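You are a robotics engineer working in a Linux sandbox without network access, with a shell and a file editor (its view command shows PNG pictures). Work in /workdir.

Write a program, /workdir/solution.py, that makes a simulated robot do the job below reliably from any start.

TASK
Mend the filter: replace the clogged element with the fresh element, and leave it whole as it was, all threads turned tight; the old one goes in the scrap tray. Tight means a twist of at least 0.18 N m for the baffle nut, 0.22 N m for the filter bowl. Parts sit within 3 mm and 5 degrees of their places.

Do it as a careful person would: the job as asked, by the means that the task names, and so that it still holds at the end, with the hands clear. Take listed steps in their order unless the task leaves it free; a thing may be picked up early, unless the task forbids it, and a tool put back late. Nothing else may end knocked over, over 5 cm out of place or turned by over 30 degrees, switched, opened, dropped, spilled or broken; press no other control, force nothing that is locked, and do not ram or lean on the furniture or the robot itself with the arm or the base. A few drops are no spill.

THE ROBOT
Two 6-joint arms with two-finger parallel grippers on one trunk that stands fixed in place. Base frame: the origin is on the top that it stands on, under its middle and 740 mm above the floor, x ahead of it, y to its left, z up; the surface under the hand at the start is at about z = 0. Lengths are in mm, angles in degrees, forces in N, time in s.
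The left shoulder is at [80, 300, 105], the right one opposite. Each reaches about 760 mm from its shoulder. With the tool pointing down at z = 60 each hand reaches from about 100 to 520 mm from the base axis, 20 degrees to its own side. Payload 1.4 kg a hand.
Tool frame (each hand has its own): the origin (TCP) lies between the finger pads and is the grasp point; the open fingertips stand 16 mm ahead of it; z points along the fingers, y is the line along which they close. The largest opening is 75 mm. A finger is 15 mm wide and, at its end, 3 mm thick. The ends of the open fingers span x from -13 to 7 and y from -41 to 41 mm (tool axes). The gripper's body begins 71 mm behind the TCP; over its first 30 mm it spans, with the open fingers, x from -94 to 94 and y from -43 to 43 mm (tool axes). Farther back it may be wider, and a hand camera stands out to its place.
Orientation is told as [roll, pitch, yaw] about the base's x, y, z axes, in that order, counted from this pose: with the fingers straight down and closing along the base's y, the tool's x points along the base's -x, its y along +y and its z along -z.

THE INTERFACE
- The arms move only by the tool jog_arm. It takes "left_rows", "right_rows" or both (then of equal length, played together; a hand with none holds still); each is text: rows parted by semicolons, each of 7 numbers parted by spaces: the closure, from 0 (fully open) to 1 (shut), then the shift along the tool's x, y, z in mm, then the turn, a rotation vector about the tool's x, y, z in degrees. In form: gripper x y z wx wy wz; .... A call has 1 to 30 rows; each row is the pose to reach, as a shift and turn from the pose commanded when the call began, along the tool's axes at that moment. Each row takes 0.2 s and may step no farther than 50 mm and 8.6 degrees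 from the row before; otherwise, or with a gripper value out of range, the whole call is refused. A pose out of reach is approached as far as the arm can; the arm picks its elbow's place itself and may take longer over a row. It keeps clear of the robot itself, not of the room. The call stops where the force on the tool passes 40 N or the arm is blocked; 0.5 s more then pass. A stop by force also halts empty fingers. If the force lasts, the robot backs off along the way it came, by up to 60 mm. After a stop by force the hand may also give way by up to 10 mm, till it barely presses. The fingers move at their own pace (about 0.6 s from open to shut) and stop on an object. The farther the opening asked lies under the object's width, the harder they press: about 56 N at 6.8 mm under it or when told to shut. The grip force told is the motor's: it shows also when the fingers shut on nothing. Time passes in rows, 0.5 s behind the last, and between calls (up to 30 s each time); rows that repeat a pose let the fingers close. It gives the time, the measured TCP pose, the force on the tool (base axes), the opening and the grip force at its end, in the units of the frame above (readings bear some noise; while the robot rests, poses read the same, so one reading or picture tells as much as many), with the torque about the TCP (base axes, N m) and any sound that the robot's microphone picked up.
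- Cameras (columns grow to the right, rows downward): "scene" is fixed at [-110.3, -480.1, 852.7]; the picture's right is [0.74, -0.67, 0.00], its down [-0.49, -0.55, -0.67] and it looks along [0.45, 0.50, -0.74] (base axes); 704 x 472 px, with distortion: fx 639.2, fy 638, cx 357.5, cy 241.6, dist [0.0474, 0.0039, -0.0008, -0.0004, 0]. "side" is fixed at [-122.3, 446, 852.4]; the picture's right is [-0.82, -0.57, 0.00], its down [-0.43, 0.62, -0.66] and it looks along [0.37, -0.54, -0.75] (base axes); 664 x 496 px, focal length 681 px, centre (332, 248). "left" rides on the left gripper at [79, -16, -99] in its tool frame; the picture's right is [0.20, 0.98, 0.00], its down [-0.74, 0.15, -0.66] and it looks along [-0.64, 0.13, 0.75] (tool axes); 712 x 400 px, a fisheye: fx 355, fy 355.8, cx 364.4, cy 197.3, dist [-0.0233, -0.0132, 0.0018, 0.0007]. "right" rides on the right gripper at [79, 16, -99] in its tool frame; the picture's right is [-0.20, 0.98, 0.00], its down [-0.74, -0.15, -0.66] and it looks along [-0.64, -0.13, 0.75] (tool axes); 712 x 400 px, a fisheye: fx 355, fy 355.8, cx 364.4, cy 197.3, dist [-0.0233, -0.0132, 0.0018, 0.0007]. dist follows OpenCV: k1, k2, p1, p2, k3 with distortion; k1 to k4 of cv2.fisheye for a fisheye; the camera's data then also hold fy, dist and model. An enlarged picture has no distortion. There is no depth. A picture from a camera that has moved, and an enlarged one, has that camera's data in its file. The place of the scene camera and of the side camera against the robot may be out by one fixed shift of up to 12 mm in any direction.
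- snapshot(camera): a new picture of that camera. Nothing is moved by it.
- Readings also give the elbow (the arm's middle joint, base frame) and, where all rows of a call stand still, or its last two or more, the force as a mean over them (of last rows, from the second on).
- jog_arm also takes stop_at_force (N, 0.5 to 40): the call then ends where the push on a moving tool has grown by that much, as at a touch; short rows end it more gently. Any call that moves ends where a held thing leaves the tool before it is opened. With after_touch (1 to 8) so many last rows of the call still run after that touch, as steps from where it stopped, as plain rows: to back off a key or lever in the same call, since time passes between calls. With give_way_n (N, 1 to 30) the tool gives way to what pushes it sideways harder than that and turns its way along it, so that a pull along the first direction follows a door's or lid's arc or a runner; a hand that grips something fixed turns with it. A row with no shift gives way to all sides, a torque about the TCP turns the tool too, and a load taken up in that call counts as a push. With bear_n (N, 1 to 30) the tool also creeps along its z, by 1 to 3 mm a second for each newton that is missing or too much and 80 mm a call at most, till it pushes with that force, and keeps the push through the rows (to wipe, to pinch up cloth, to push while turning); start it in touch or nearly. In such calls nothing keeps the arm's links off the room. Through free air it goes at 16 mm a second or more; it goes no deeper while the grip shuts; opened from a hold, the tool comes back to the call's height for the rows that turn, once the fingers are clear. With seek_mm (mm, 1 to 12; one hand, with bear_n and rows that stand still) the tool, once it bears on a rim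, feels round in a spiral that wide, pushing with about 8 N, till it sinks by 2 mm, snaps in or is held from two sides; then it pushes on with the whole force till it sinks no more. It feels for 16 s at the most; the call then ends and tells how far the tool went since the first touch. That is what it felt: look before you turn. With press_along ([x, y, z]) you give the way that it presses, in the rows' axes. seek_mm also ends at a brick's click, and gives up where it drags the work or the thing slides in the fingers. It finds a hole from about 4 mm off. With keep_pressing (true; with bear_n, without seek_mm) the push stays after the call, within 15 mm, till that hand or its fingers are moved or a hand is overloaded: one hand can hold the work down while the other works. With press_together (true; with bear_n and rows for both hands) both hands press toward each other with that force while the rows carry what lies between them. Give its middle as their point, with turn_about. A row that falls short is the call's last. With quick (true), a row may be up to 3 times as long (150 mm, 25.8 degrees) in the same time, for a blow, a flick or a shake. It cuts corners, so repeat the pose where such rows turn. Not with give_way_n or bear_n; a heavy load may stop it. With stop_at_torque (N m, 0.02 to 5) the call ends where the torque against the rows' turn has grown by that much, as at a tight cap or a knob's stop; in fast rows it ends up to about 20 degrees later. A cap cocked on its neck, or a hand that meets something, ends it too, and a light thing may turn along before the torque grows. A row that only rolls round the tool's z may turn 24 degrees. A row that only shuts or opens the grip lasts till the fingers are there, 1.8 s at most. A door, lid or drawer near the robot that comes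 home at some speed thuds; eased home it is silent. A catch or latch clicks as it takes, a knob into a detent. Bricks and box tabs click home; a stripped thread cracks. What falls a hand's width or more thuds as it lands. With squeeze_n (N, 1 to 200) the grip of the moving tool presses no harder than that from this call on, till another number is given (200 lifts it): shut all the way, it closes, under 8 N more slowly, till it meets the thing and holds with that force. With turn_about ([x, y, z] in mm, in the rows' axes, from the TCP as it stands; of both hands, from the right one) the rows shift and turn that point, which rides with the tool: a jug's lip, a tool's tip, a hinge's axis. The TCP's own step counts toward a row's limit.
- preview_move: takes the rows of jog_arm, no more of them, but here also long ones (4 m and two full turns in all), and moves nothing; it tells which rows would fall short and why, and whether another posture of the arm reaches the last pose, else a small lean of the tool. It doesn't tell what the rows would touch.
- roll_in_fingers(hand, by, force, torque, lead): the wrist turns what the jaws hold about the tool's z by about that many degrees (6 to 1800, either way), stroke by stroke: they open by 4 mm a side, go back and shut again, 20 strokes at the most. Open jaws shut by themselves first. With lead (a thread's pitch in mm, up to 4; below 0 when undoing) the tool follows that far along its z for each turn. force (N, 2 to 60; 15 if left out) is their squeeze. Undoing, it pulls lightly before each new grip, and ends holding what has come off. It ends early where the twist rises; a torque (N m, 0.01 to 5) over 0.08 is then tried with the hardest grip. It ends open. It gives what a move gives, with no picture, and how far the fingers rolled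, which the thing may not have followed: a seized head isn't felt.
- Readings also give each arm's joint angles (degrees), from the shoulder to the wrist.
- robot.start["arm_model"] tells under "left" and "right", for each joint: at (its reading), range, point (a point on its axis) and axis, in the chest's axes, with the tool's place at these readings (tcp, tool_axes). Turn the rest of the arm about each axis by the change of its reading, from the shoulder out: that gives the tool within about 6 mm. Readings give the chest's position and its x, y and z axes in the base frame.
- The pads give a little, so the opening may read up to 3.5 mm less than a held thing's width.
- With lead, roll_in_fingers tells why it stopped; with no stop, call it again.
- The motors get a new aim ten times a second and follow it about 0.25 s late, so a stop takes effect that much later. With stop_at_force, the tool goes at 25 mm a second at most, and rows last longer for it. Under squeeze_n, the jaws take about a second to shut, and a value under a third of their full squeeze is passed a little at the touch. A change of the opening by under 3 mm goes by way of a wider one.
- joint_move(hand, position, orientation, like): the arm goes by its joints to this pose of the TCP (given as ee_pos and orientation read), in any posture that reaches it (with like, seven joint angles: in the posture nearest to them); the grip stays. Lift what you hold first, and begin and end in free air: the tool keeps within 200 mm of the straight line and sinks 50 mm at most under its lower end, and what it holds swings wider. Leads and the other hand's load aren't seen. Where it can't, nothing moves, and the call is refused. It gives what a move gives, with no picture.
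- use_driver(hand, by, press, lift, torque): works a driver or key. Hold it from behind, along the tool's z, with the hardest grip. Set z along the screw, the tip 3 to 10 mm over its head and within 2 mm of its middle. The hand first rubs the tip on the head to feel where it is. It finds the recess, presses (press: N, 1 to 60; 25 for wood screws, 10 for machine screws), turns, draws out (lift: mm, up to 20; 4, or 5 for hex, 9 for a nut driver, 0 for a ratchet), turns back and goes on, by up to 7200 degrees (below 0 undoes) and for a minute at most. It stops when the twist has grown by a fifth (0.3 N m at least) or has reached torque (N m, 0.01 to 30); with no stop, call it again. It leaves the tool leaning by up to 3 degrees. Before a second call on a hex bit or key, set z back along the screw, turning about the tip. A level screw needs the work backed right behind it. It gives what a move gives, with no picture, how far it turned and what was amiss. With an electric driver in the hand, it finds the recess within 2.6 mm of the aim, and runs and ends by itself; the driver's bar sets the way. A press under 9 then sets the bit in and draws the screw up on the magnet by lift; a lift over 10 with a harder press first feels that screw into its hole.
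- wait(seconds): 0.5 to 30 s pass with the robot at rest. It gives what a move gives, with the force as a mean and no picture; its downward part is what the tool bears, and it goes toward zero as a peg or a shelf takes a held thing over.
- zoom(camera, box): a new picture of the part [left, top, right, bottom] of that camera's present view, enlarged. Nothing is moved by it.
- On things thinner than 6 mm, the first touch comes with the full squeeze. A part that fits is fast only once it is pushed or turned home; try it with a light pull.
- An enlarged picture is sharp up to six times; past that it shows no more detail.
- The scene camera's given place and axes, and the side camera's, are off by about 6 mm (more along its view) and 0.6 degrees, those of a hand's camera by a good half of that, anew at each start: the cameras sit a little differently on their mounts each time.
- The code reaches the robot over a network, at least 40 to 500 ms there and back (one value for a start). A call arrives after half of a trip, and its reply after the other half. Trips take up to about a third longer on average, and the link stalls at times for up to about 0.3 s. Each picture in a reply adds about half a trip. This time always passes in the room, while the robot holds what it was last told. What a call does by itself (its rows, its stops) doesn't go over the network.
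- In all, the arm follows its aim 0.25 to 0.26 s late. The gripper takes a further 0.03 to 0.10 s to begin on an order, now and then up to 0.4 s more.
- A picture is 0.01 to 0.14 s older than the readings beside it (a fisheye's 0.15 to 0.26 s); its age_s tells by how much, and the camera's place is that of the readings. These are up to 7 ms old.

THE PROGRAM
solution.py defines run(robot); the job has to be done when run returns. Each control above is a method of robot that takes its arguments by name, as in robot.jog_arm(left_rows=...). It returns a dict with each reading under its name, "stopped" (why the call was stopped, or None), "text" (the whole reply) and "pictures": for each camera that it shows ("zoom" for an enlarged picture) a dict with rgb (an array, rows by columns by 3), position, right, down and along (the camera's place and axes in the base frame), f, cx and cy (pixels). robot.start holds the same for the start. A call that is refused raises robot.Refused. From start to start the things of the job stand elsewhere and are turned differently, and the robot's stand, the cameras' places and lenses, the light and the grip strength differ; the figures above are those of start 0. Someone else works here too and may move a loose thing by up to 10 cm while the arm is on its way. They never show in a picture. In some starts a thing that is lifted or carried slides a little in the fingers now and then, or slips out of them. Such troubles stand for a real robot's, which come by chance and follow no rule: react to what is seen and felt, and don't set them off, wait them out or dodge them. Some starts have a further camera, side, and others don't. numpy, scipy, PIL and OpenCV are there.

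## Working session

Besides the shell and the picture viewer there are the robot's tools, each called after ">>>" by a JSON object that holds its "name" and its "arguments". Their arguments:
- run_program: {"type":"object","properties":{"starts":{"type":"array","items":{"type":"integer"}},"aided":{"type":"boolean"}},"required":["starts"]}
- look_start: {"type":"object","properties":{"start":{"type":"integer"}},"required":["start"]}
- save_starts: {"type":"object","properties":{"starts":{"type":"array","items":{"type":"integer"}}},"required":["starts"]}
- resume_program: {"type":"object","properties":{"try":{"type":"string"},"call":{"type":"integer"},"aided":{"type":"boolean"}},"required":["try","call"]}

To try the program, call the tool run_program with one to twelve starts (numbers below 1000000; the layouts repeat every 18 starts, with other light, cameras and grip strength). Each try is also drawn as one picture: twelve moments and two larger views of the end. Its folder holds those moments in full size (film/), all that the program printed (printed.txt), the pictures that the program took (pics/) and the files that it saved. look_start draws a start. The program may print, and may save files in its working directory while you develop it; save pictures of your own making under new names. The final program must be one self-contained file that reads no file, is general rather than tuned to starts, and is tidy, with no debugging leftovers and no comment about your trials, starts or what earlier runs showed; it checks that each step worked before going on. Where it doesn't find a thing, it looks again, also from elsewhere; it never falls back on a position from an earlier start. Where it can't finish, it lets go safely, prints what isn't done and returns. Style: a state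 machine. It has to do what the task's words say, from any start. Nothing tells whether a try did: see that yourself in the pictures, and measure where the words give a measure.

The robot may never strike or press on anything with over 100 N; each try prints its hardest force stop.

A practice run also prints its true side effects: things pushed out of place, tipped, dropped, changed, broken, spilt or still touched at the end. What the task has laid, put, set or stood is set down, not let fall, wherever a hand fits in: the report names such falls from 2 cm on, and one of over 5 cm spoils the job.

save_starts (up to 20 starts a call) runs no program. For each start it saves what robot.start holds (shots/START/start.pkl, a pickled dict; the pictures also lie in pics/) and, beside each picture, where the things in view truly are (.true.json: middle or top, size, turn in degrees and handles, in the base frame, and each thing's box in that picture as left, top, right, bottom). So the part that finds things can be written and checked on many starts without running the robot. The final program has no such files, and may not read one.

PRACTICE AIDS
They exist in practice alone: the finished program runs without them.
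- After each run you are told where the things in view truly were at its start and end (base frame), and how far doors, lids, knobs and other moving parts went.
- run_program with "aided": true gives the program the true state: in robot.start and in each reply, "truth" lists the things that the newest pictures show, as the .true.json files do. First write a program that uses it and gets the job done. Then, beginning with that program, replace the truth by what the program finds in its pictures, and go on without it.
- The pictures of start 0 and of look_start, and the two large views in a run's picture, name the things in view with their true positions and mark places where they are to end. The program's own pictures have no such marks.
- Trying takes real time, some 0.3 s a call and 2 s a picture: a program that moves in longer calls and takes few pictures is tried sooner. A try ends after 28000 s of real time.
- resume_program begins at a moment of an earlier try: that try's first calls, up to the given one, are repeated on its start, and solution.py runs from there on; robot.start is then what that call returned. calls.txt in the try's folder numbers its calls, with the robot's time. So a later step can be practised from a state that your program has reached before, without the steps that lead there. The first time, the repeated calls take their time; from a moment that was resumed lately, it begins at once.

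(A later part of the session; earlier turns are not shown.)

View /workdir/pics/m_scene0.png

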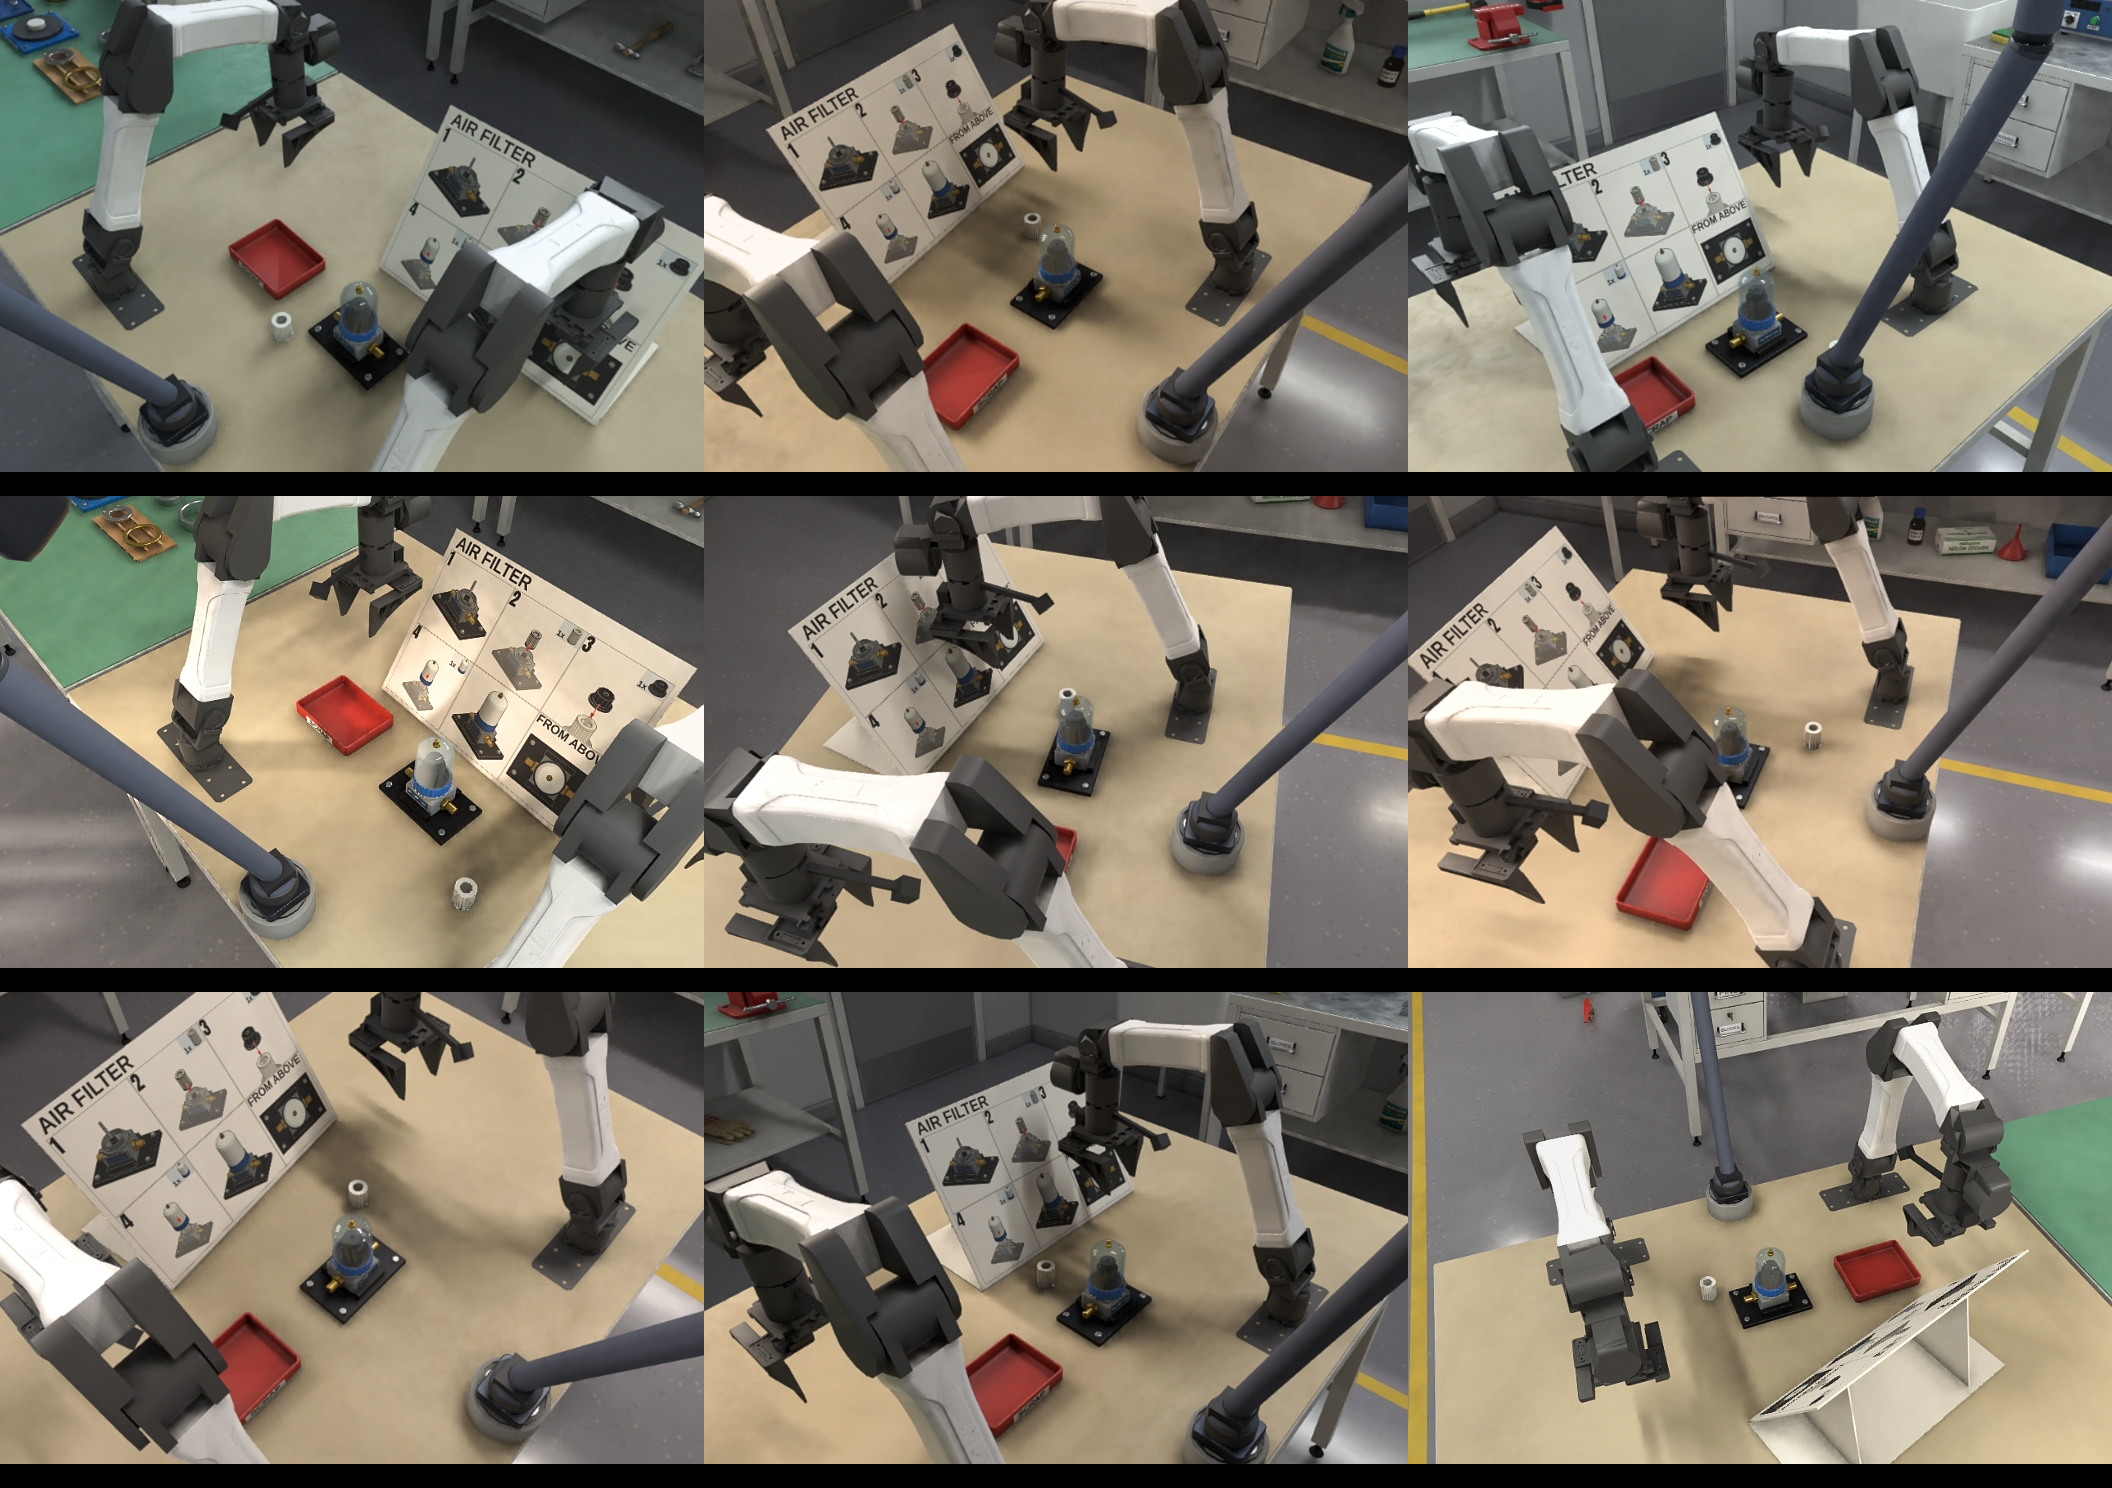

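View /workdir/pics/m_scene1.png

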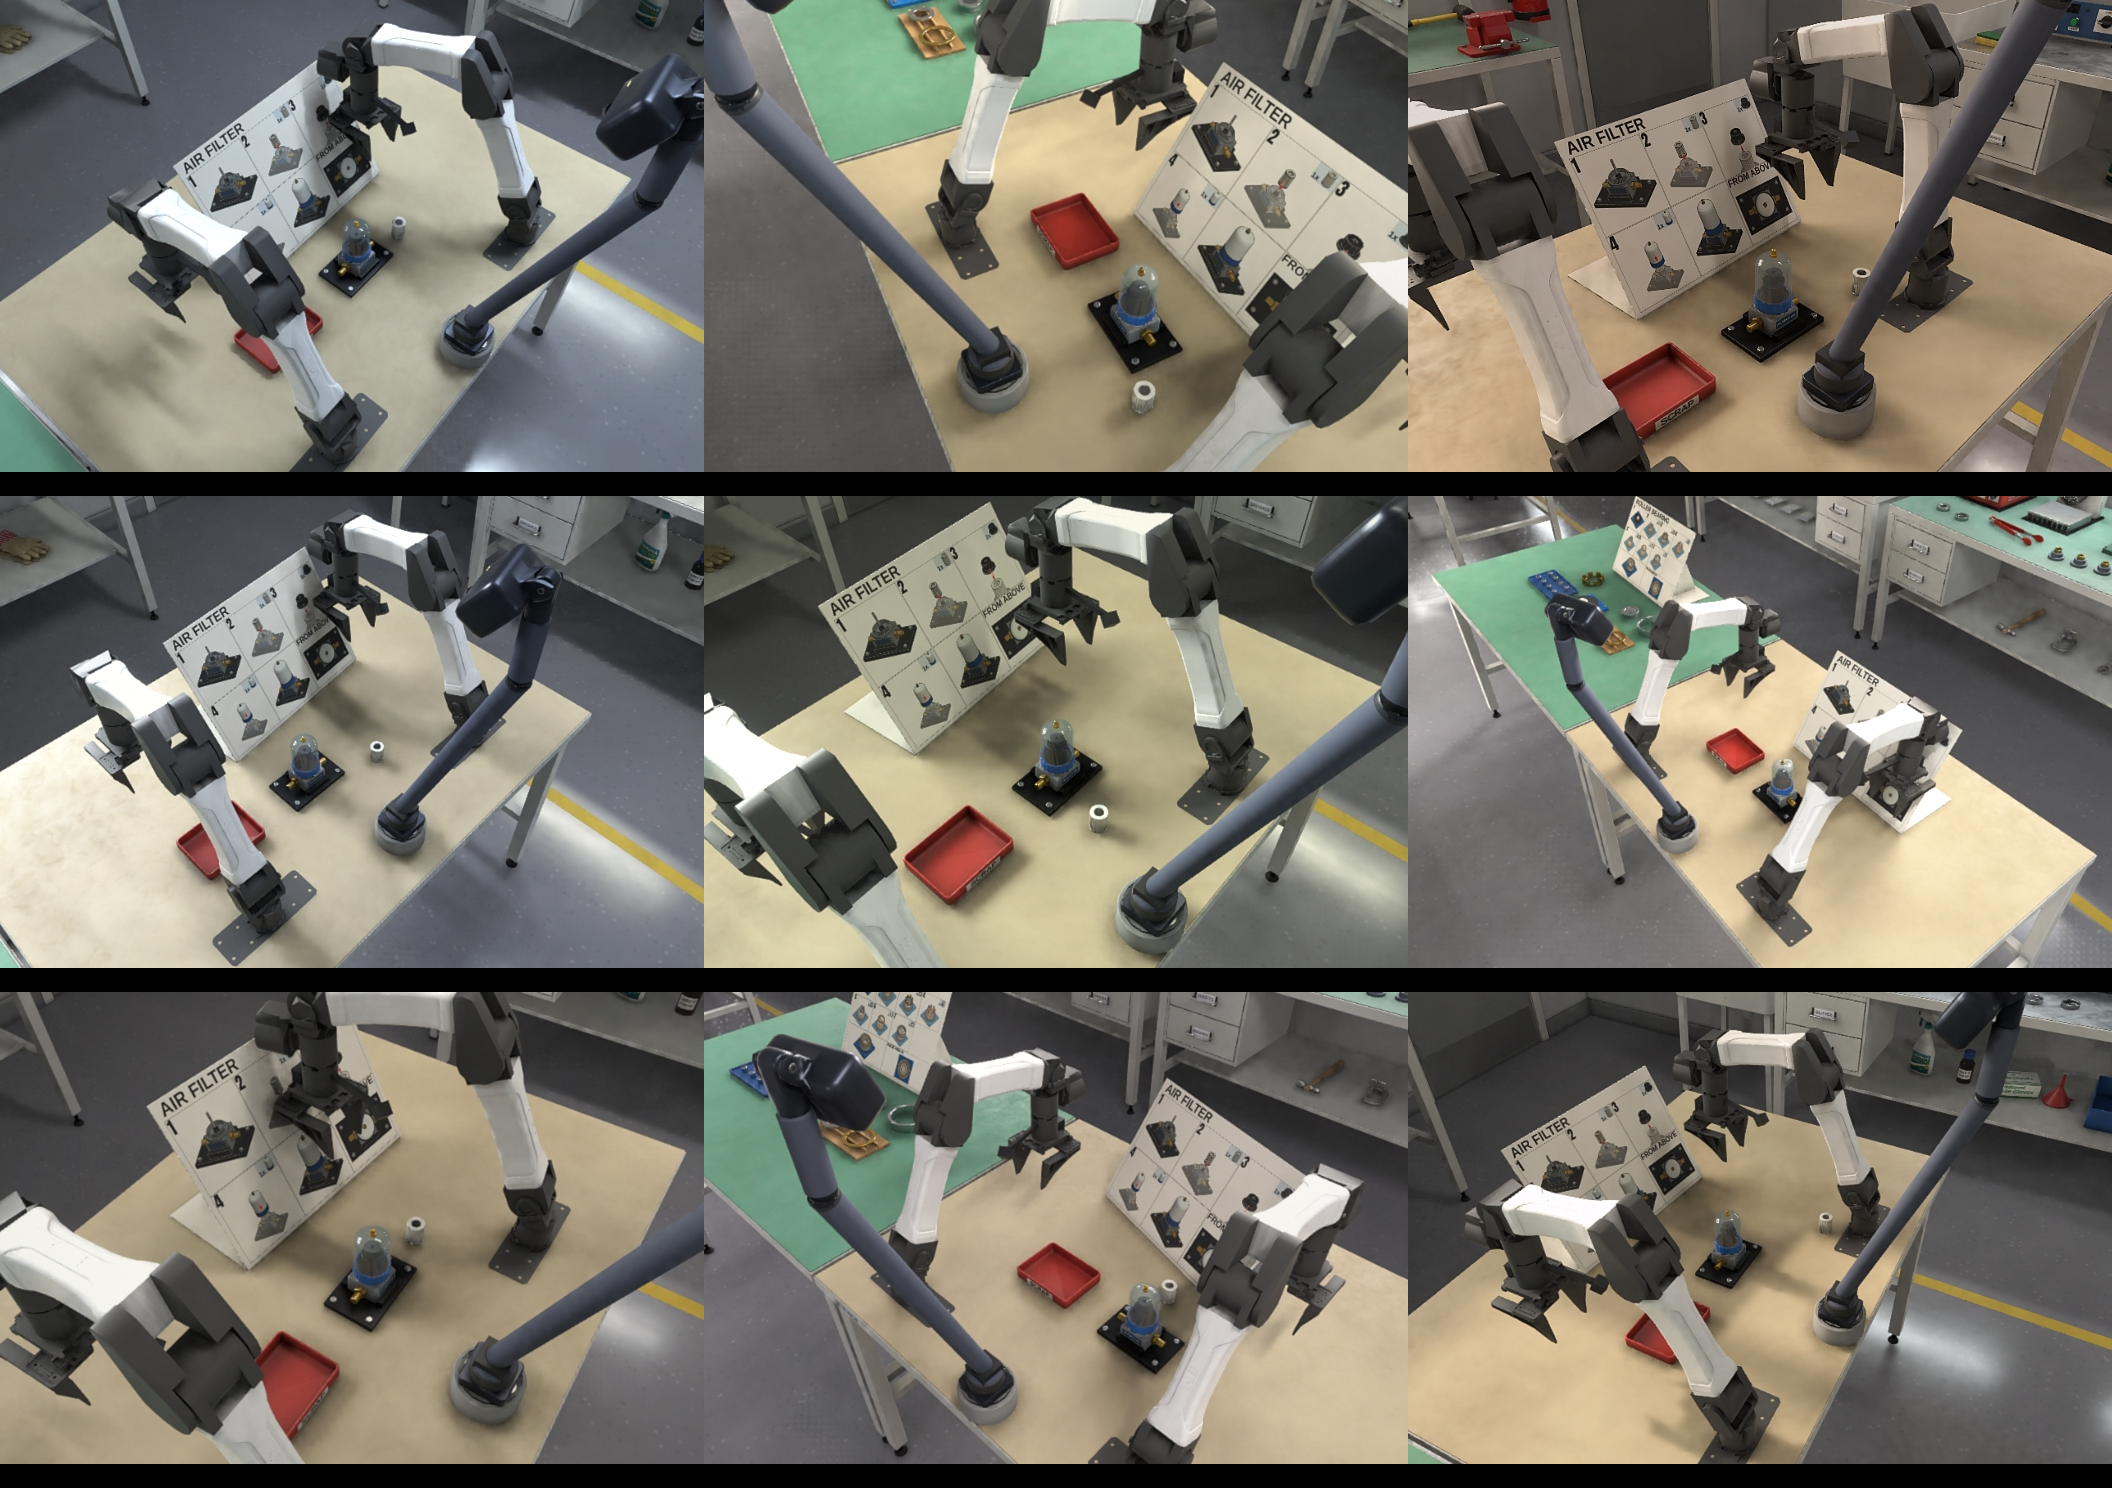

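```bash
cd /workdir; cat > solution.py <<'EOF'
import numpy as np
from PIL import Image
def run(robot):
    print([m for m in dir(robot) if not m.startswith('_')])
    for name,cam,box in [('filt','scene',[385,235,495,355]),('leaf1','scene',[420,30,570,190]),('leaf2','scene',[530,110,700,280]),('leaf3','scene',[375,110,540,290]),('el','scene',[430,365,490,425]),('filt_side','side',None)]:
        if box is None:
            t=[x for x in robot.start['truth'] if x['name']=='filter bowl'][0]
            p=robot.start['pictures'][cam]
            d=np.array([t['centre'][0],t['centre'][1],70.])-p['position']
            u=p['cx']+p['f']*d@p['right']/(d@p['along']); v=p['cy']+p['f']*d@p['down']/(d@p['along'])
            box=[int(u-60),int(v-60),int(u+60),int(v+60)]
        r=robot.zoom(camera=cam,box=box)
        z=r['pictures']['zoom']
        print(name,{k:(v if k!='rgb' else v.shape) for k,v in z.items()})
        print(r['text'])
        Image.fromarray(z['rgb']).save(f'z_{name}.png')
    print(robot.start['truth'])
EOF
```

```text
(no output)
```

>>> {"name": "run_program", "arguments": {"starts": [3], "aided": true}}

```text
start 3: the program ran to its end; ended at 6 s after 6 calls; force stops 0; side effects: none; picture: runs/002_start3/film.png
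truly, at the start (base frame, mm): fresh element middle [197.0, -160.0, 20.0], turned -177.0 degrees; baffle nut middle [280.0, -10.0, 99.0], turned -90.0 degrees; filter bowl middle [280.0, -10.0, 99.0], turned -90.0 degrees; clogged element middle [280.0, -10.0, 70.0], turned -90.0 degrees; scrap tray top [290.0, 210.0, 4.0], turned -90.0 degrees; scrap tray middle [290.0, 210.0, 13.0], turned -90.0 degrees; leaflet middle [478.0, 9.0, 133.0], turned -91.0 degrees
truly, at the end (base frame, mm): fresh element middle [197.0, -160.0, 20.0], turned -177.0 degrees; baffle nut middle [280.0, -10.0, 99.0], turned -90.0 degrees; filter bowl middle [280.0, -10.0, 99.0], turned -90.0 degrees; clogged element middle [280.0, -10.0, 70.0], turned -90.0 degrees; scrap tray top [290.0, 210.0, 4.0], turned -90.0 degrees; scrap tray middle [290.0, 210.0, 13.0], turned -90.0 degrees; leaflet middle [478.0, 9.0, 133.0], turned -91.0 degrees
 has an f, cx and cy of its own
leaf1 {'position': array([-166.1, -393.7,  829.5]), 'right': array([ 0.7585, -0.6517,  0.    ]), 'down': array([-0.4996, -0.5815, -0.6421]), 'along': array([ 0.4184,  0.487 , -0.7667]), 'f': 1900.2, 'cx': -54.7, 'cy': 626.1, 'age_s': 0.048, 'rgb': (474, 704, 3)}
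2.97 times; it has an f, cx and cy of its own
leaf2 {'position': array([-166.1, -393.7,  829.5]), 'right': array([ 0.7585, -0.6517,  0.    ]), 'down': array([-0.4996, -0.5815, -0.6421]), 'along': array([ 0.4184,  0.487 , -0.7667]), 'f': 1786.5, 'cx': -301.3, 'cy': 366.1, 'age_s': 0.05, 'rgb': (474, 704, 3)}
2.79 times; it has an f, cx and cy of its own
leaf3 {'position': array([-166.1, -393.7,  829.5]), 'right': array([ 0.7585, -0.6517,  0.    ]), 'down': array([-0.4996, -0.5815, -0.6421]), 'along': array([ 0.4184,  0.487 , -0.7667]), 'f': 1681.8, 'cx': 89.6, 'cy': 346.0, 'age_s': 0.052, 'rgb': (474, 704, 3)}
2.63 times; it has an f, cx and cy of its own
el {'position': array([-166.1, -393.7,  829.5]), 'right': array([ 0.7585, -0.6517,  0.    ]), 'down': array([-0.4996, -0.5815, -0.6421]), 'along': array([ 0.4184,  0.487 , -0.7667]), 'f': 5059.4, 'cx': -456.8, 'cy': -975.8, 'age_s': 0.025, 'rgb': (474, 704, 3)}
7.92 times; it has an f, cx and cy of its own
filt_side {'position': array([ 571.6, -342.7,  823. ]), 'right': array([0.6576, 0.7534, 0.    ]), 'down': array([ 0.6007, -0.5243, -0.6035]), 'along': array([-0.4547,  0.3969, -0.7974]), 'f': 2717.5, 'cx': 150.1, 'cy': -78.5, 'age_s': 0.028, 'rgb': (496, 664, 3)}
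4.13 times; it has an f, cx and cy of its own
[{'name': 'fresh element', 'centre': [197.0, -160.0, 20.0], 'size': [30.0, 30.0, 40.0], 'yaw': -177.0, 'tilt': 0, 'foot_top_z': [0.0, 40.0]}, {'name': 'baffle nut', 'centre': [280.0, -10.0, 99.0], 'size': [34.0, 34.0, 18.0], 'yaw': -90.0, 'tilt': 0, 'foot_top_z': [90.0, 108.0]}, {'name': 'filter bowl', 'centre': [280.0, -10.0, 99.0], 'size': [59.0, 59.0, 97.0], 'yaw': -90.0, 'tilt': 0, 'foot_top_z': [50.0, 147.0]}, {'name': 'clogged element', 'centre': [280.0, -10.0, 70.0], 'size': [30.0, 30.0, 40.0], 'yaw': -90.0, 'tilt': 0, 'foot_top_z': [50.0, 90.0]}, {'name': 'scrap tray', 'top': [290.0, 210.0, 4.0], 'size': [126.0, 96.0], 'yaw': -90.0}, {'name': 'scrap tray', 'centre': [290.0, 210.0, 13.0], 'size': [140.0, 110.0, 25.0], 'yaw': -90.0, 'tilt': 0, 'foot_top_z': [0.0, 25.0]}, {'name': 'leaflet', 'centre': [478.0, 9.0, 133.0], 'size': [420.0, 193.0, 265.0], 'yaw': -91.0, 'tilt': 0, 'foot_top_z': [0.0, 265.0]}]
```

```bash
cd /workdir; ls -R runs/002_start3 | head -50; head -5 runs/002_start3/printed.txt; cat runs/002_start3/calls.txt; cd runs/002_start3; python3 -c "
from PIL import Image
import glob
W=Image.new('RGB',(704*3,496*2))
for i,n in enumerate(['leaf1','leaf2','leaf3','filt','el','filt_side']):
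    f=glob.glob(f'**/z_{n}.png',recursive=True)[0]
    W.paste(Image.open(f),((i%3)*704,(i//3)*496))
W.save('/workdir/pics/a.png')
"
```

```text
runs/002_start3:
calls.txt
film
film.png
pics
printed.txt
solution.py
z_el.png
z_filt.png
z_filt_side.png
z_leaf1.png
z_leaf2.png
z_leaf3.png

runs/002_start3/film:
00_0s.png
01_0s.png
02_0s.png
03_6s.png
04_6s.png
05_6s.png
06_6s.png
07_6s.png
08_6s.png
09_6s.png
10_6s.png
11_6s.png

runs/002_start3/pics:
000_left.json
000_left.png
000_right.json
000_right.png
000_scene.json
000_scene.png
000_side.json
000_side.png
001_zoom.json
001_zoom.png
002_zoom.json
002_zoom.png
003_zoom.json
003_zoom.png
004_zoom.json
004_zoom.png
005_zoom.json
005_zoom.png
006_zoom.json
006_zoom.png
['Refused', 'start']
filt {'position': array([-166.1, -393.7,  829.5]), 'right': array([ 0.7585, -0.6517,  0.    ]), 'down': array([-0.4996, -0.5815, -0.6421]), 'along': array([ 0.4184,  0.487 , -0.7667]), 'f': 2521.0, 'cx': 27.1, 'cy': 26.0, 'age_s': 0.045, 'rgb': (474, 704, 3)}
3.94 times; it has an f, cx and cy of its own
leaf1 {'position': array([-166.1, -393.7,  829.5]), 'right': array([ 0.7585, -0.6517,  0.    ]), 'down': array([-0.4996, -0.5815, -0.6421]), 'along': array([ 0.4184,  0.487 , -0.7667]), 'f': 1900.2, 'cx': -54.7, 'cy': 626.1, 'age_s': 0.048, 'rgb': (474, 704, 3)}
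2.97 times; it has an f, cx and cy of its own
1 0.3 s zoom
2 1.3 s zoom
3 2.3 s zoom
4 3.2 s zoom
5 4.2 s zoom
6 5.1 s zoom
```

View /workdir/pics/a.png

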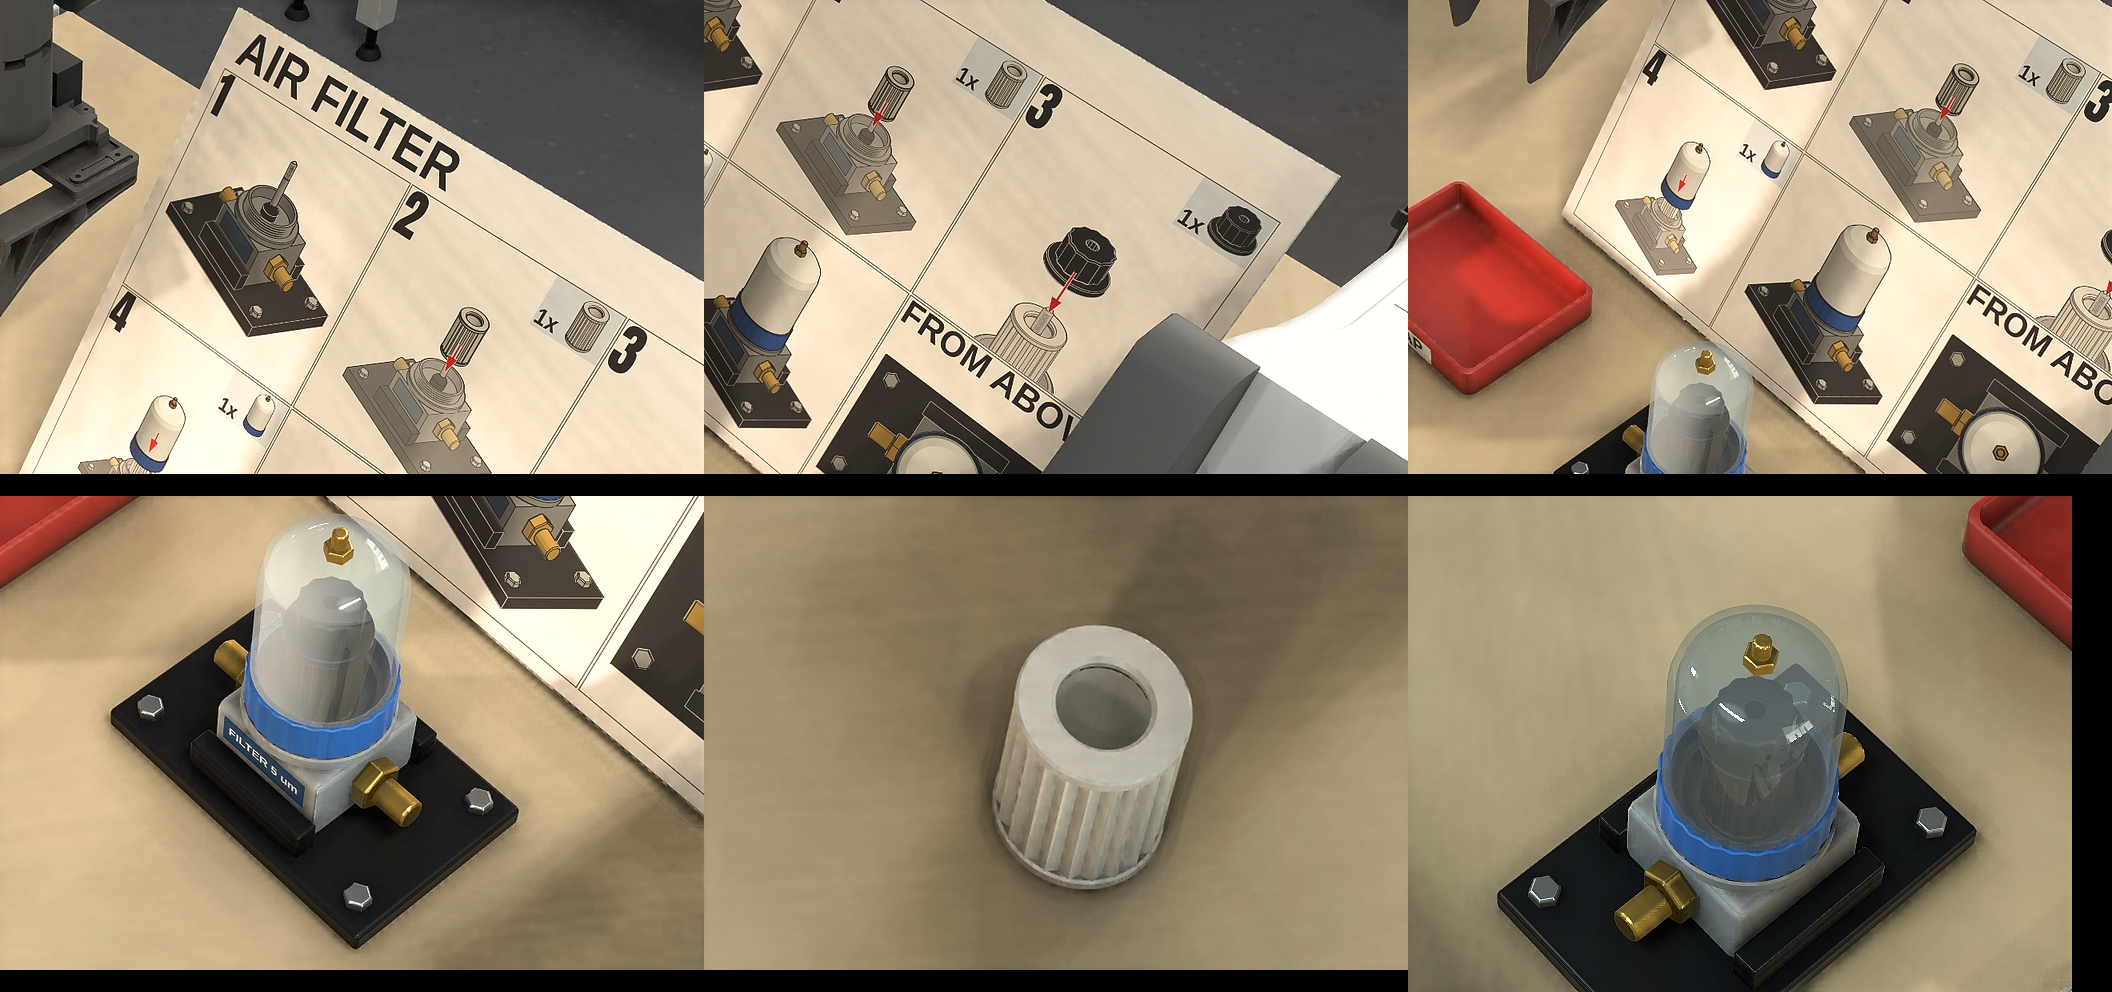

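```bash
cd /workdir; mkdir -p dev; cat > dev/kin.py <<'EOF'
import numpy as np, pickle
from scipy.spatial.transform import Rotation as Rot
from scipy.optimize import least_squares
R0=np.diag([-1.,1,-1])
def ori(rpy): return Rot.from_euler('xyz',rpy,degrees=True).as_matrix()@R0
class Kin:
    def __init__(s,m,chest):
        s.at=np.array(m['at']); s.p=np.array(m['point'])+chest; s.a=np.array(m['axis']); s.rng=np.array(m['range'])
        s.tcp=np.array(m['tcp'])+chest; s.R=np.array(m['tool_axes']).T
        s.idx=[0,1,3,4,5,6]
    def fk(s,q,pts=False):
        R=np.eye(3); t=np.zeros(3); P=[]
        for i in s.idx:
            P.append(R@s.p[i]+t)
            a=s.a[i]/np.linalg.norm(s.a[i])
            Ri=Rot.from_rotvec(a*np.radians(q[i]-s.at[i])).as_matrix()
            t=t+R@(s.p[i]-Ri@s.p[i]); R=R@Ri
        if pts: return R@s.tcp+t,R@s.R,P
        return R@s.tcp+t,R@s.R
    def ik(s,p,R,q0=None):
        q0=s.at.copy() if q0 is None else q0.copy()
        def f(x):
            q=q0.copy(); q[s.idx]=x
            pp,RR=s.fk(q)
            return np.r_[pp-p,100*Rot.from_matrix(RR@R.T).as_rotvec()]
        r=least_squares(f,q0[s.idx])
        q=q0.copy(); q[s.idx]=r.x
        return q,np.linalg.norm(r.fun)
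EOF
cat > dev/t1.py <<'EOF'
from kin import *
d=pickle.load(open('/workdir/shots/0/start.pkl','rb'))
k=Kin(d['arm_model']['right'],np.array(d['chest position']))
print(ori(d['right_orientation']).round(3),k.R.round(3))
print('J4 (wrist pitch) / J2 / J3 by radius and z')
for r in [70,90,110,150,200,250,300,350,400,450,480,500,520,540]:
    row=[]
    for z in [20,60,100,130,160,190,220,250]:
        q,e=k.ik(np.array([60+r,-300,z]),ori([0,0,0]))
        row.append('%4.0f/%4.0f/%4.0f%s'%(q[1],q[3],q[4],'!' if e>1 else ' '))
    print(r,' '.join(row))
EOF
cd dev; python3 t1.py
```

```text
[[-0.999  0.002 -0.035]
 [ 0.002  1.     0.007]
 [ 0.035  0.007 -0.999]] [[-0.999  0.002 -0.034]
 [ 0.002  1.     0.007]
 [ 0.034  0.006 -0.999]]
J4 (wrist pitch) / J2 / J3 by radius and z
70  -35/ 153/  62   -37/ 144/  72   -37/ 135/  81   -35/ 128/  88   -34/ 120/  94   -31/ 112/ 100   -29/ 103/ 105   -25/  94/ 112 
90  -29/ 150/  59   -31/ 142/  69   -32/ 133/  79   -31/ 126/  85   -29/ 118/  91   -27/ 110/  97   -25/ 101/ 103   -21/  92/ 110 
110  -23/ 147/  56   -26/ 139/  66   -27/ 131/  76   -26/ 124/  83   -25/ 116/  89   -23/ 108/  95   -21/  99/ 102   -18/  89/ 108 
150  -12/ 140/  52   -16/ 133/  63   -17/ 125/  72   -17/ 118/  79   -16/ 111/  86   -15/ 103/  92   -13/  94/  99   -10/  84/ 106 
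200   -1/ 130/  51    -4/ 124/  61    -6/ 116/  70    -6/ 109/  77    -6/ 102/  84    -4/  94/  90    -2/  85/  97     1/  75/ 105 
250   10/ 119/  52     7/ 113/  61     5/ 105/  70     5/  99/  77     5/  91/  84     6/  83/  91     9/  73/  98    12/  61/ 106 
300   20/ 106/  55    17/ 100/  63    16/  92/  72    16/  85/  79    17/  78/  86    18/  68/  93    21/  57/ 102    27/  40/ 113 
350   30/  91/  59    28/  84/  68    27/  76/  76    28/  69/  83    30/  59/  91    33/  46/ 100    44/  20/ 117    42/  14/ 119!
400   42/  72/  67    41/  64/  75    41/  54/  85    44/  43/  93    55/  14/ 111    51/  14/ 111!   47/  14/ 110!   43/  14/ 109!
450   57/  44/  79    61/  28/  91    63/  14/ 100!   59/  14/ 101!   55/  14/ 101!   52/  14/ 101!   48/  14/ 100!   44/  14/  99!
480   72/  14/  91!   68/  14/  93!   63/  14/  94!   59/  14/  95!   56/  14/  95!   52/  14/  94!   49/  14/  94!   46/  14/  92!
500   72/  14/  87!   68/  14/  89!   63/  14/  90!   60/  14/  91!   56/  14/  91!   53/  14/  90!   50/  14/  89!   46/  14/  88!
520   72/  14/  83!   68/  14/  85!   63/  14/  86!   60/  14/  87!   57/  14/  86!   54/  14/  86!   50/  14/  85!   47/  14/  84!
540   73/  14/  79!   68/  14/  81!   64/  14/  82!   61/  14/  82!   57/  14/  82!   54/  14/  82!   51/  14/  81!   48/  14/  80!
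```

```bash
cd /workdir; cat > dev/lib0.py <<'EOF'
import numpy as np, pickle, time, cv2
from PIL import Image
from scipy.spatial.transform import Rotation as Rot
R0=np.diag([-1.,1,-1])
def ori(rpy): return Rot.from_euler('xyz',rpy,degrees=True).as_matrix()@R0
def pose_R(yaw,tilt=0.,lean_dir=None):
    """tool down, yawed; fingers lean outward by tilt toward lean_dir"""
    ld=np.radians(yaw if lean_dir is None else lean_dir)
    ax=np.array([np.sin(ld),-np.cos(ld),0])
    return Rot.from_rotvec(ax*np.radians(tilt)).as_matrix()@ori([0,0,yaw])
class Bot:
    def __init__(s,robot):
        s.r=robot; s.last=robot.start; s.g={'left':0.,'right':0.}; s.log=[]; s.n=0
    def call(s,name,**kw):
        t=time.time()
        r=getattr(s.r,name)(**kw); s.n+=1
        if 'right_ee_pos' in r: s.last=r
        return r
    def pose(s,h): return np.array(s.last[h+'_ee_pos'],float),ori(s.last[h+'_orientation'])
    def show(s,h,tag=''):
        r=s.last
        print(s.n,tag,'t',r['clock'],r[h+'_ee_pos'],r[h+'_orientation'],'F',r[h+'_ft_force'],'M',r[h+'_moment'],'w',r[h+'_gripper_width'],r[h+'_gripper_force'],'q',r[h+'_joint angles'],r['stopped'] or '')
    def move(s,h,p,R,g=None,step=30,hold=1,**kw):
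        if g is not None: s.g[h]=g
        p0,Rc=s.pose(h)
        d=Rc.T@(np.array(p,float)-p0); w=np.degrees(Rot.from_matrix(Rc.T@R).as_rotvec())
        n=int(max(1,np.ceil(np.linalg.norm(d)/step),np.ceil(np.linalg.norm(w)/7)))
        rows=[np.r_[s.g[h],d*min(i,n)/n,w*min(i,n)/n] for i in range(1,n+1+hold)]
        return s.rows(h,rows,**kw)
    def rows(s,h,rows,**kw):
        return s.call('jog_arm',**{h+'_rows':'; '.join(' '.join('%.3f'%v for v in r) for r in rows)},**kw)
    def snap(s,cam,tag):
        r=s.call('snapshot',camera=cam); p=r['pictures'][cam]
        s.log.append(dict(tag=tag,cam=cam,pic=p,read={k:v for k,v in s.last.items() if k!='pictures'},truth=r.get('truth')))
        return p
    def zoom(s,cam,box,tag):
        r=s.call('zoom',camera=cam,box=[int(b) for b in box]); p=r['pictures']['zoom']
        s.log.append(dict(tag=tag,cam=cam,box=box,pic=p,read={k:v for k,v in s.last.items() if k!='pictures'},truth=r.get('truth')))
        return p
    def zoom_at(s,cam,P,half,tag):
        p=s.r.start['pictures'][cam] if not hasattr(s,'cams') else s.cams[cam]
        d=np.array(P,float)-p['position']; z=d@p['along']
        u=p['cx']+p['f']*d@p['right']/z; v=p['cy']+p['f']*d@p['down']/z; k=half*p['f']/z
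        return s.zoom(cam,[u-k,v-k,u+k,v+k],tag)
    def save(s): pickle.dump(s.log,open('log.pkl','wb'))
def truth(r,name): return [x for x in r['truth'] if x['name']==name][0]
EOF
cat > dev/e1.py <<'EOF'
def run(robot):
    b=Bot(robot); h='right'
    F=np.array(truth(robot.start,'filter bowl')['centre']); F[2]=0
    yaw=np.degrees(np.arctan2(F[1]+300,F[0]-60))
    t=time.time()
    r=b.move(h,[300,-280,200],pose_R(0,10)); b.show(h); print(r['text'],list(r['pictures']),time.time()-t)
    b.snap(h,'a')
    r=b.move(h,F+[0,0,200],pose_R(yaw,15,yaw)); b.show(h)
    r=b.move(h,F+[0,0,200],pose_R(yaw,15,yaw)); b.show(h)
    t=time.time();b.snap(h,'over'); print('snap',time.time()-t)
    r=b.move(h,F+[0,0,200],pose_R(yaw,15,yaw),g=1,hold=4); b.show(h)
    b.snap(h,'over shut')
    r=b.move(h,F+[0,0,175],pose_R(yaw,8,yaw),g=0,hold=4); b.show(h)
    r=b.move(h,F+[0,0,175],pose_R(yaw,8,yaw),g=0); b.show(h)
    b.snap(h,'over2')
    b.zoom(h,[256,50,456,250],'z')
    b.zoom_at('scene',F+[0,0,130],110,'s')
    b.zoom_at('side',F+[0,0,130],110,'s')
    for dy in (-45,45):
        r=b.move(h,F+[0,0,180],pose_R(yaw+dy,8,yaw),g=0); b.show(h)
        b.snap(h,'roll')
    b.save()
EOF
cat dev/lib0.py dev/e1.py > solution.py
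cat > dev/mont.py <<'EOF'
import sys,pickle,glob
from PIL import Image, ImageDraw
def mont(ims,cols=3,out='/workdir/pics/a.png',scale=1.0,tags=None):
    ims=[Image.fromarray(i) if not isinstance(i,Image.Image) else i for i in ims]
    ims=[i.resize((int(i.width*scale),int(i.height*scale)),Image.LANCZOS) if scale!=1 else i for i in ims]
    w=max(i.width for i in ims); rows=[ims[k:k+cols] for k in range(0,len(ims),cols)]
    hs=[max(i.height for i in r) for r in rows]
    W=Image.new('RGB',(w*min(cols,len(ims)),sum(hs))); y=0; k=0; D=ImageDraw.Draw(W)
    for r,h in zip(rows,hs):
        for j,i in enumerate(r):
            W.paste(i,(j*w,y))
            if tags: D.text((j*w+3,y+3),str(tags[k]),fill=(255,0,255))
            k+=1
        y+=h
    W.save(out)
def load(run):
    return pickle.load(open(glob.glob(f'/workdir/runs/{int(run):03d}_*/log.pkl')[0],'rb'))
if __name__=='__main__':
    L=load(sys.argv[1]); idx=eval(sys.argv[2]) if len(sys.argv)>2 else range(len(L))
    sc=float(sys.argv[3]) if len(sys.argv)>3 else 1
    cols=int(sys.argv[4]) if len(sys.argv)>4 else 3
    mont([L[i]['pic']['rgb'] for i in idx],cols=cols,scale=sc,tags=[f"{i} {L[i]['tag']}" for i in idx])
EOF
```

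```text
(no output)
```

>>> {"name": "run_program", "arguments": {"starts": [3], "aided": true}}

```text
start 3: the program ran to its end; ended at 25 s after 17 calls; force stops 0; side effects: none; picture: runs/003_start3/film.png
truly, at the start (base frame, mm): fresh element middle [197.0, -160.0, 20.0], turned -177.0 degrees; baffle nut middle [280.0, -10.0, 99.0], turned -90.0 degrees; filter bowl middle [280.0, -10.0, 99.0], turned -90.0 degrees; clogged element middle [280.0, -10.0, 70.0], turned -90.0 degrees; scrap tray top [290.0, 210.0, 4.0], turned -90.0 degrees; scrap tray middle [290.0, 210.0, 13.0], turned -90.0 degrees; leaflet middle [478.0, 9.0, 133.0], turned -91.0 degrees
truly, at the end (base frame, mm): fresh element middle [197.0, -160.0, 20.0], turned -177.0 degrees; baffle nut middle [280.0, -10.0, 99.0], turned -90.0 degrees; filter bowl middle [280.0, -10.0, 99.0], turned -90.0 degrees; clogged element middle [280.0, -10.0, 70.0], turned -90.0 degrees; scrap tray top [290.0, 210.0, 4.0], turned -90.0 degrees; scrap tray middle [290.0, 210.0, 13.0], turned -90.0 degrees; leaflet middle [478.0, 9.0, 133.0], turned -91.0 degrees
1  t 2.0 [301.0, -279.9, 199.2] [0.2, -10.4, 0.0] F [3.4, 0.0, 2.4] M [0.04, -0.06, 0.04] w 75.1 0.1 q [4.4, -4.1, 0.0, 90.6, 83.2, 90.6, 4.3] 
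clock: 2.0
left_ee_pos: [394.5, 296.4, 114.4]
left_orientation: [-0.3, 1.9, 0.0]
left_ft_force: [0.3, 0.3, 0.3]
left_moment: [0.02, 0.0, -0.02]
left_gripper_width: 75.1
left_gripper_force: 0.0
left_joint angles: [0.4, 25.6, 0.0, 75.9, 80.4, 89.7, 0.5]
left_elbow: [192.7, 298.8, 346.7]
right_ee_pos: [301.0, -279.9, 199.2]
right_orientation: [0.2, -10.4, 0.0]
right_ft_force: [3.4, 0.0, 2.4]
right_moment: [0.04, -0.06, 0.04]
right_gripper_width: 75.1
right_gripper_force: 0.1
right_joint angles: [4.4, -4.1, 0.0, 90.6, 83.2, 90.6, 4.3]
right_elbow: [61.5, -298.6, 367.3]
right joints allow a turn about the tool's z of: [120.0, -130.0]
chest position: [-0.1, 0.0, 105.2]
chest axes: [[1.0, 0.0, 0.0], [0.0, 1.0, 0.0], [0.0, 0.0, 1.0]] [] 1.785388708114624
3  t 6.0 [279.0, -12.1, 200.3] [0.1, -14.7, 52.4] F [-0.4, -1.5, -1.4] M [0.03, -0.04, 0.01] w 75.1 0.2 q [52.7, 19.3, 0.0, 63.6, 82.3, 90.0, 0.3] 
4  t 7.4 [278.9, -11.0, 199.5] [0.0, -14.7, 52.6] F [0.0, -0.2, -1.5] M [-0.03, -0.01, -0.01] w 75.1 0.1 q [52.8, 19.5, 0.0, 63.5, 82.3, 90.1, 0.3] 
snap 3.0938823223114014
6  t 10.1 [280.3, -8.9, 200.4] [-0.1, -15.1, 53.0] F [-0.6, -0.6, -0.3] M [-0.02, 0.01, 0.03] w 0.0 45.2 q [52.9, 19.8, 0.0, 63.0, 82.1, 90.1, -0.1] 
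8  t 13.1 [281.3, -8.2, 175.9] [0.0, -8.5, 53.2] F [-0.9, -0.7, -0.9] M [0.02, -0.03, -0.01] w 74.6 0.1 q [52.9, 25.6, 0.0, 60.4, 85.5, 90.0, -0.4] 
9  t 14.5 [279.7, -10.2, 174.6] [-0.1, -7.8, 52.9] F [-0.2, -0.4, -0.4] M [0.03, -0.02, -0.02] w 74.6 0.1 q [52.9, 25.6, 0.0, 60.7, 85.9, 90.1, 0.0] 
14  t 20.0 [279.6, -9.4, 176.7] [5.2, -5.2, 7.9] F [-0.5, 0.6, 0.4] M [0.03, -0.01, 0.01] w 74.6 0.0 q [48.1, 23.1, 0.0, 64.3, 85.2, 89.3, 40.0] 
16  t 24.5 [280.3, -10.7, 180.9] [-5.3, -5.9, 97.4] F [1.6, 2.4, 1.5] M [0.0, 0.02, -0.04] w 74.6 0.0 q [57.3, 22.8, 0.0, 63.7, 85.7, 90.3, -39.9]
```

```bash
cd /workdir/dev; python3 mont.py 3
```

```text
(no output)
```

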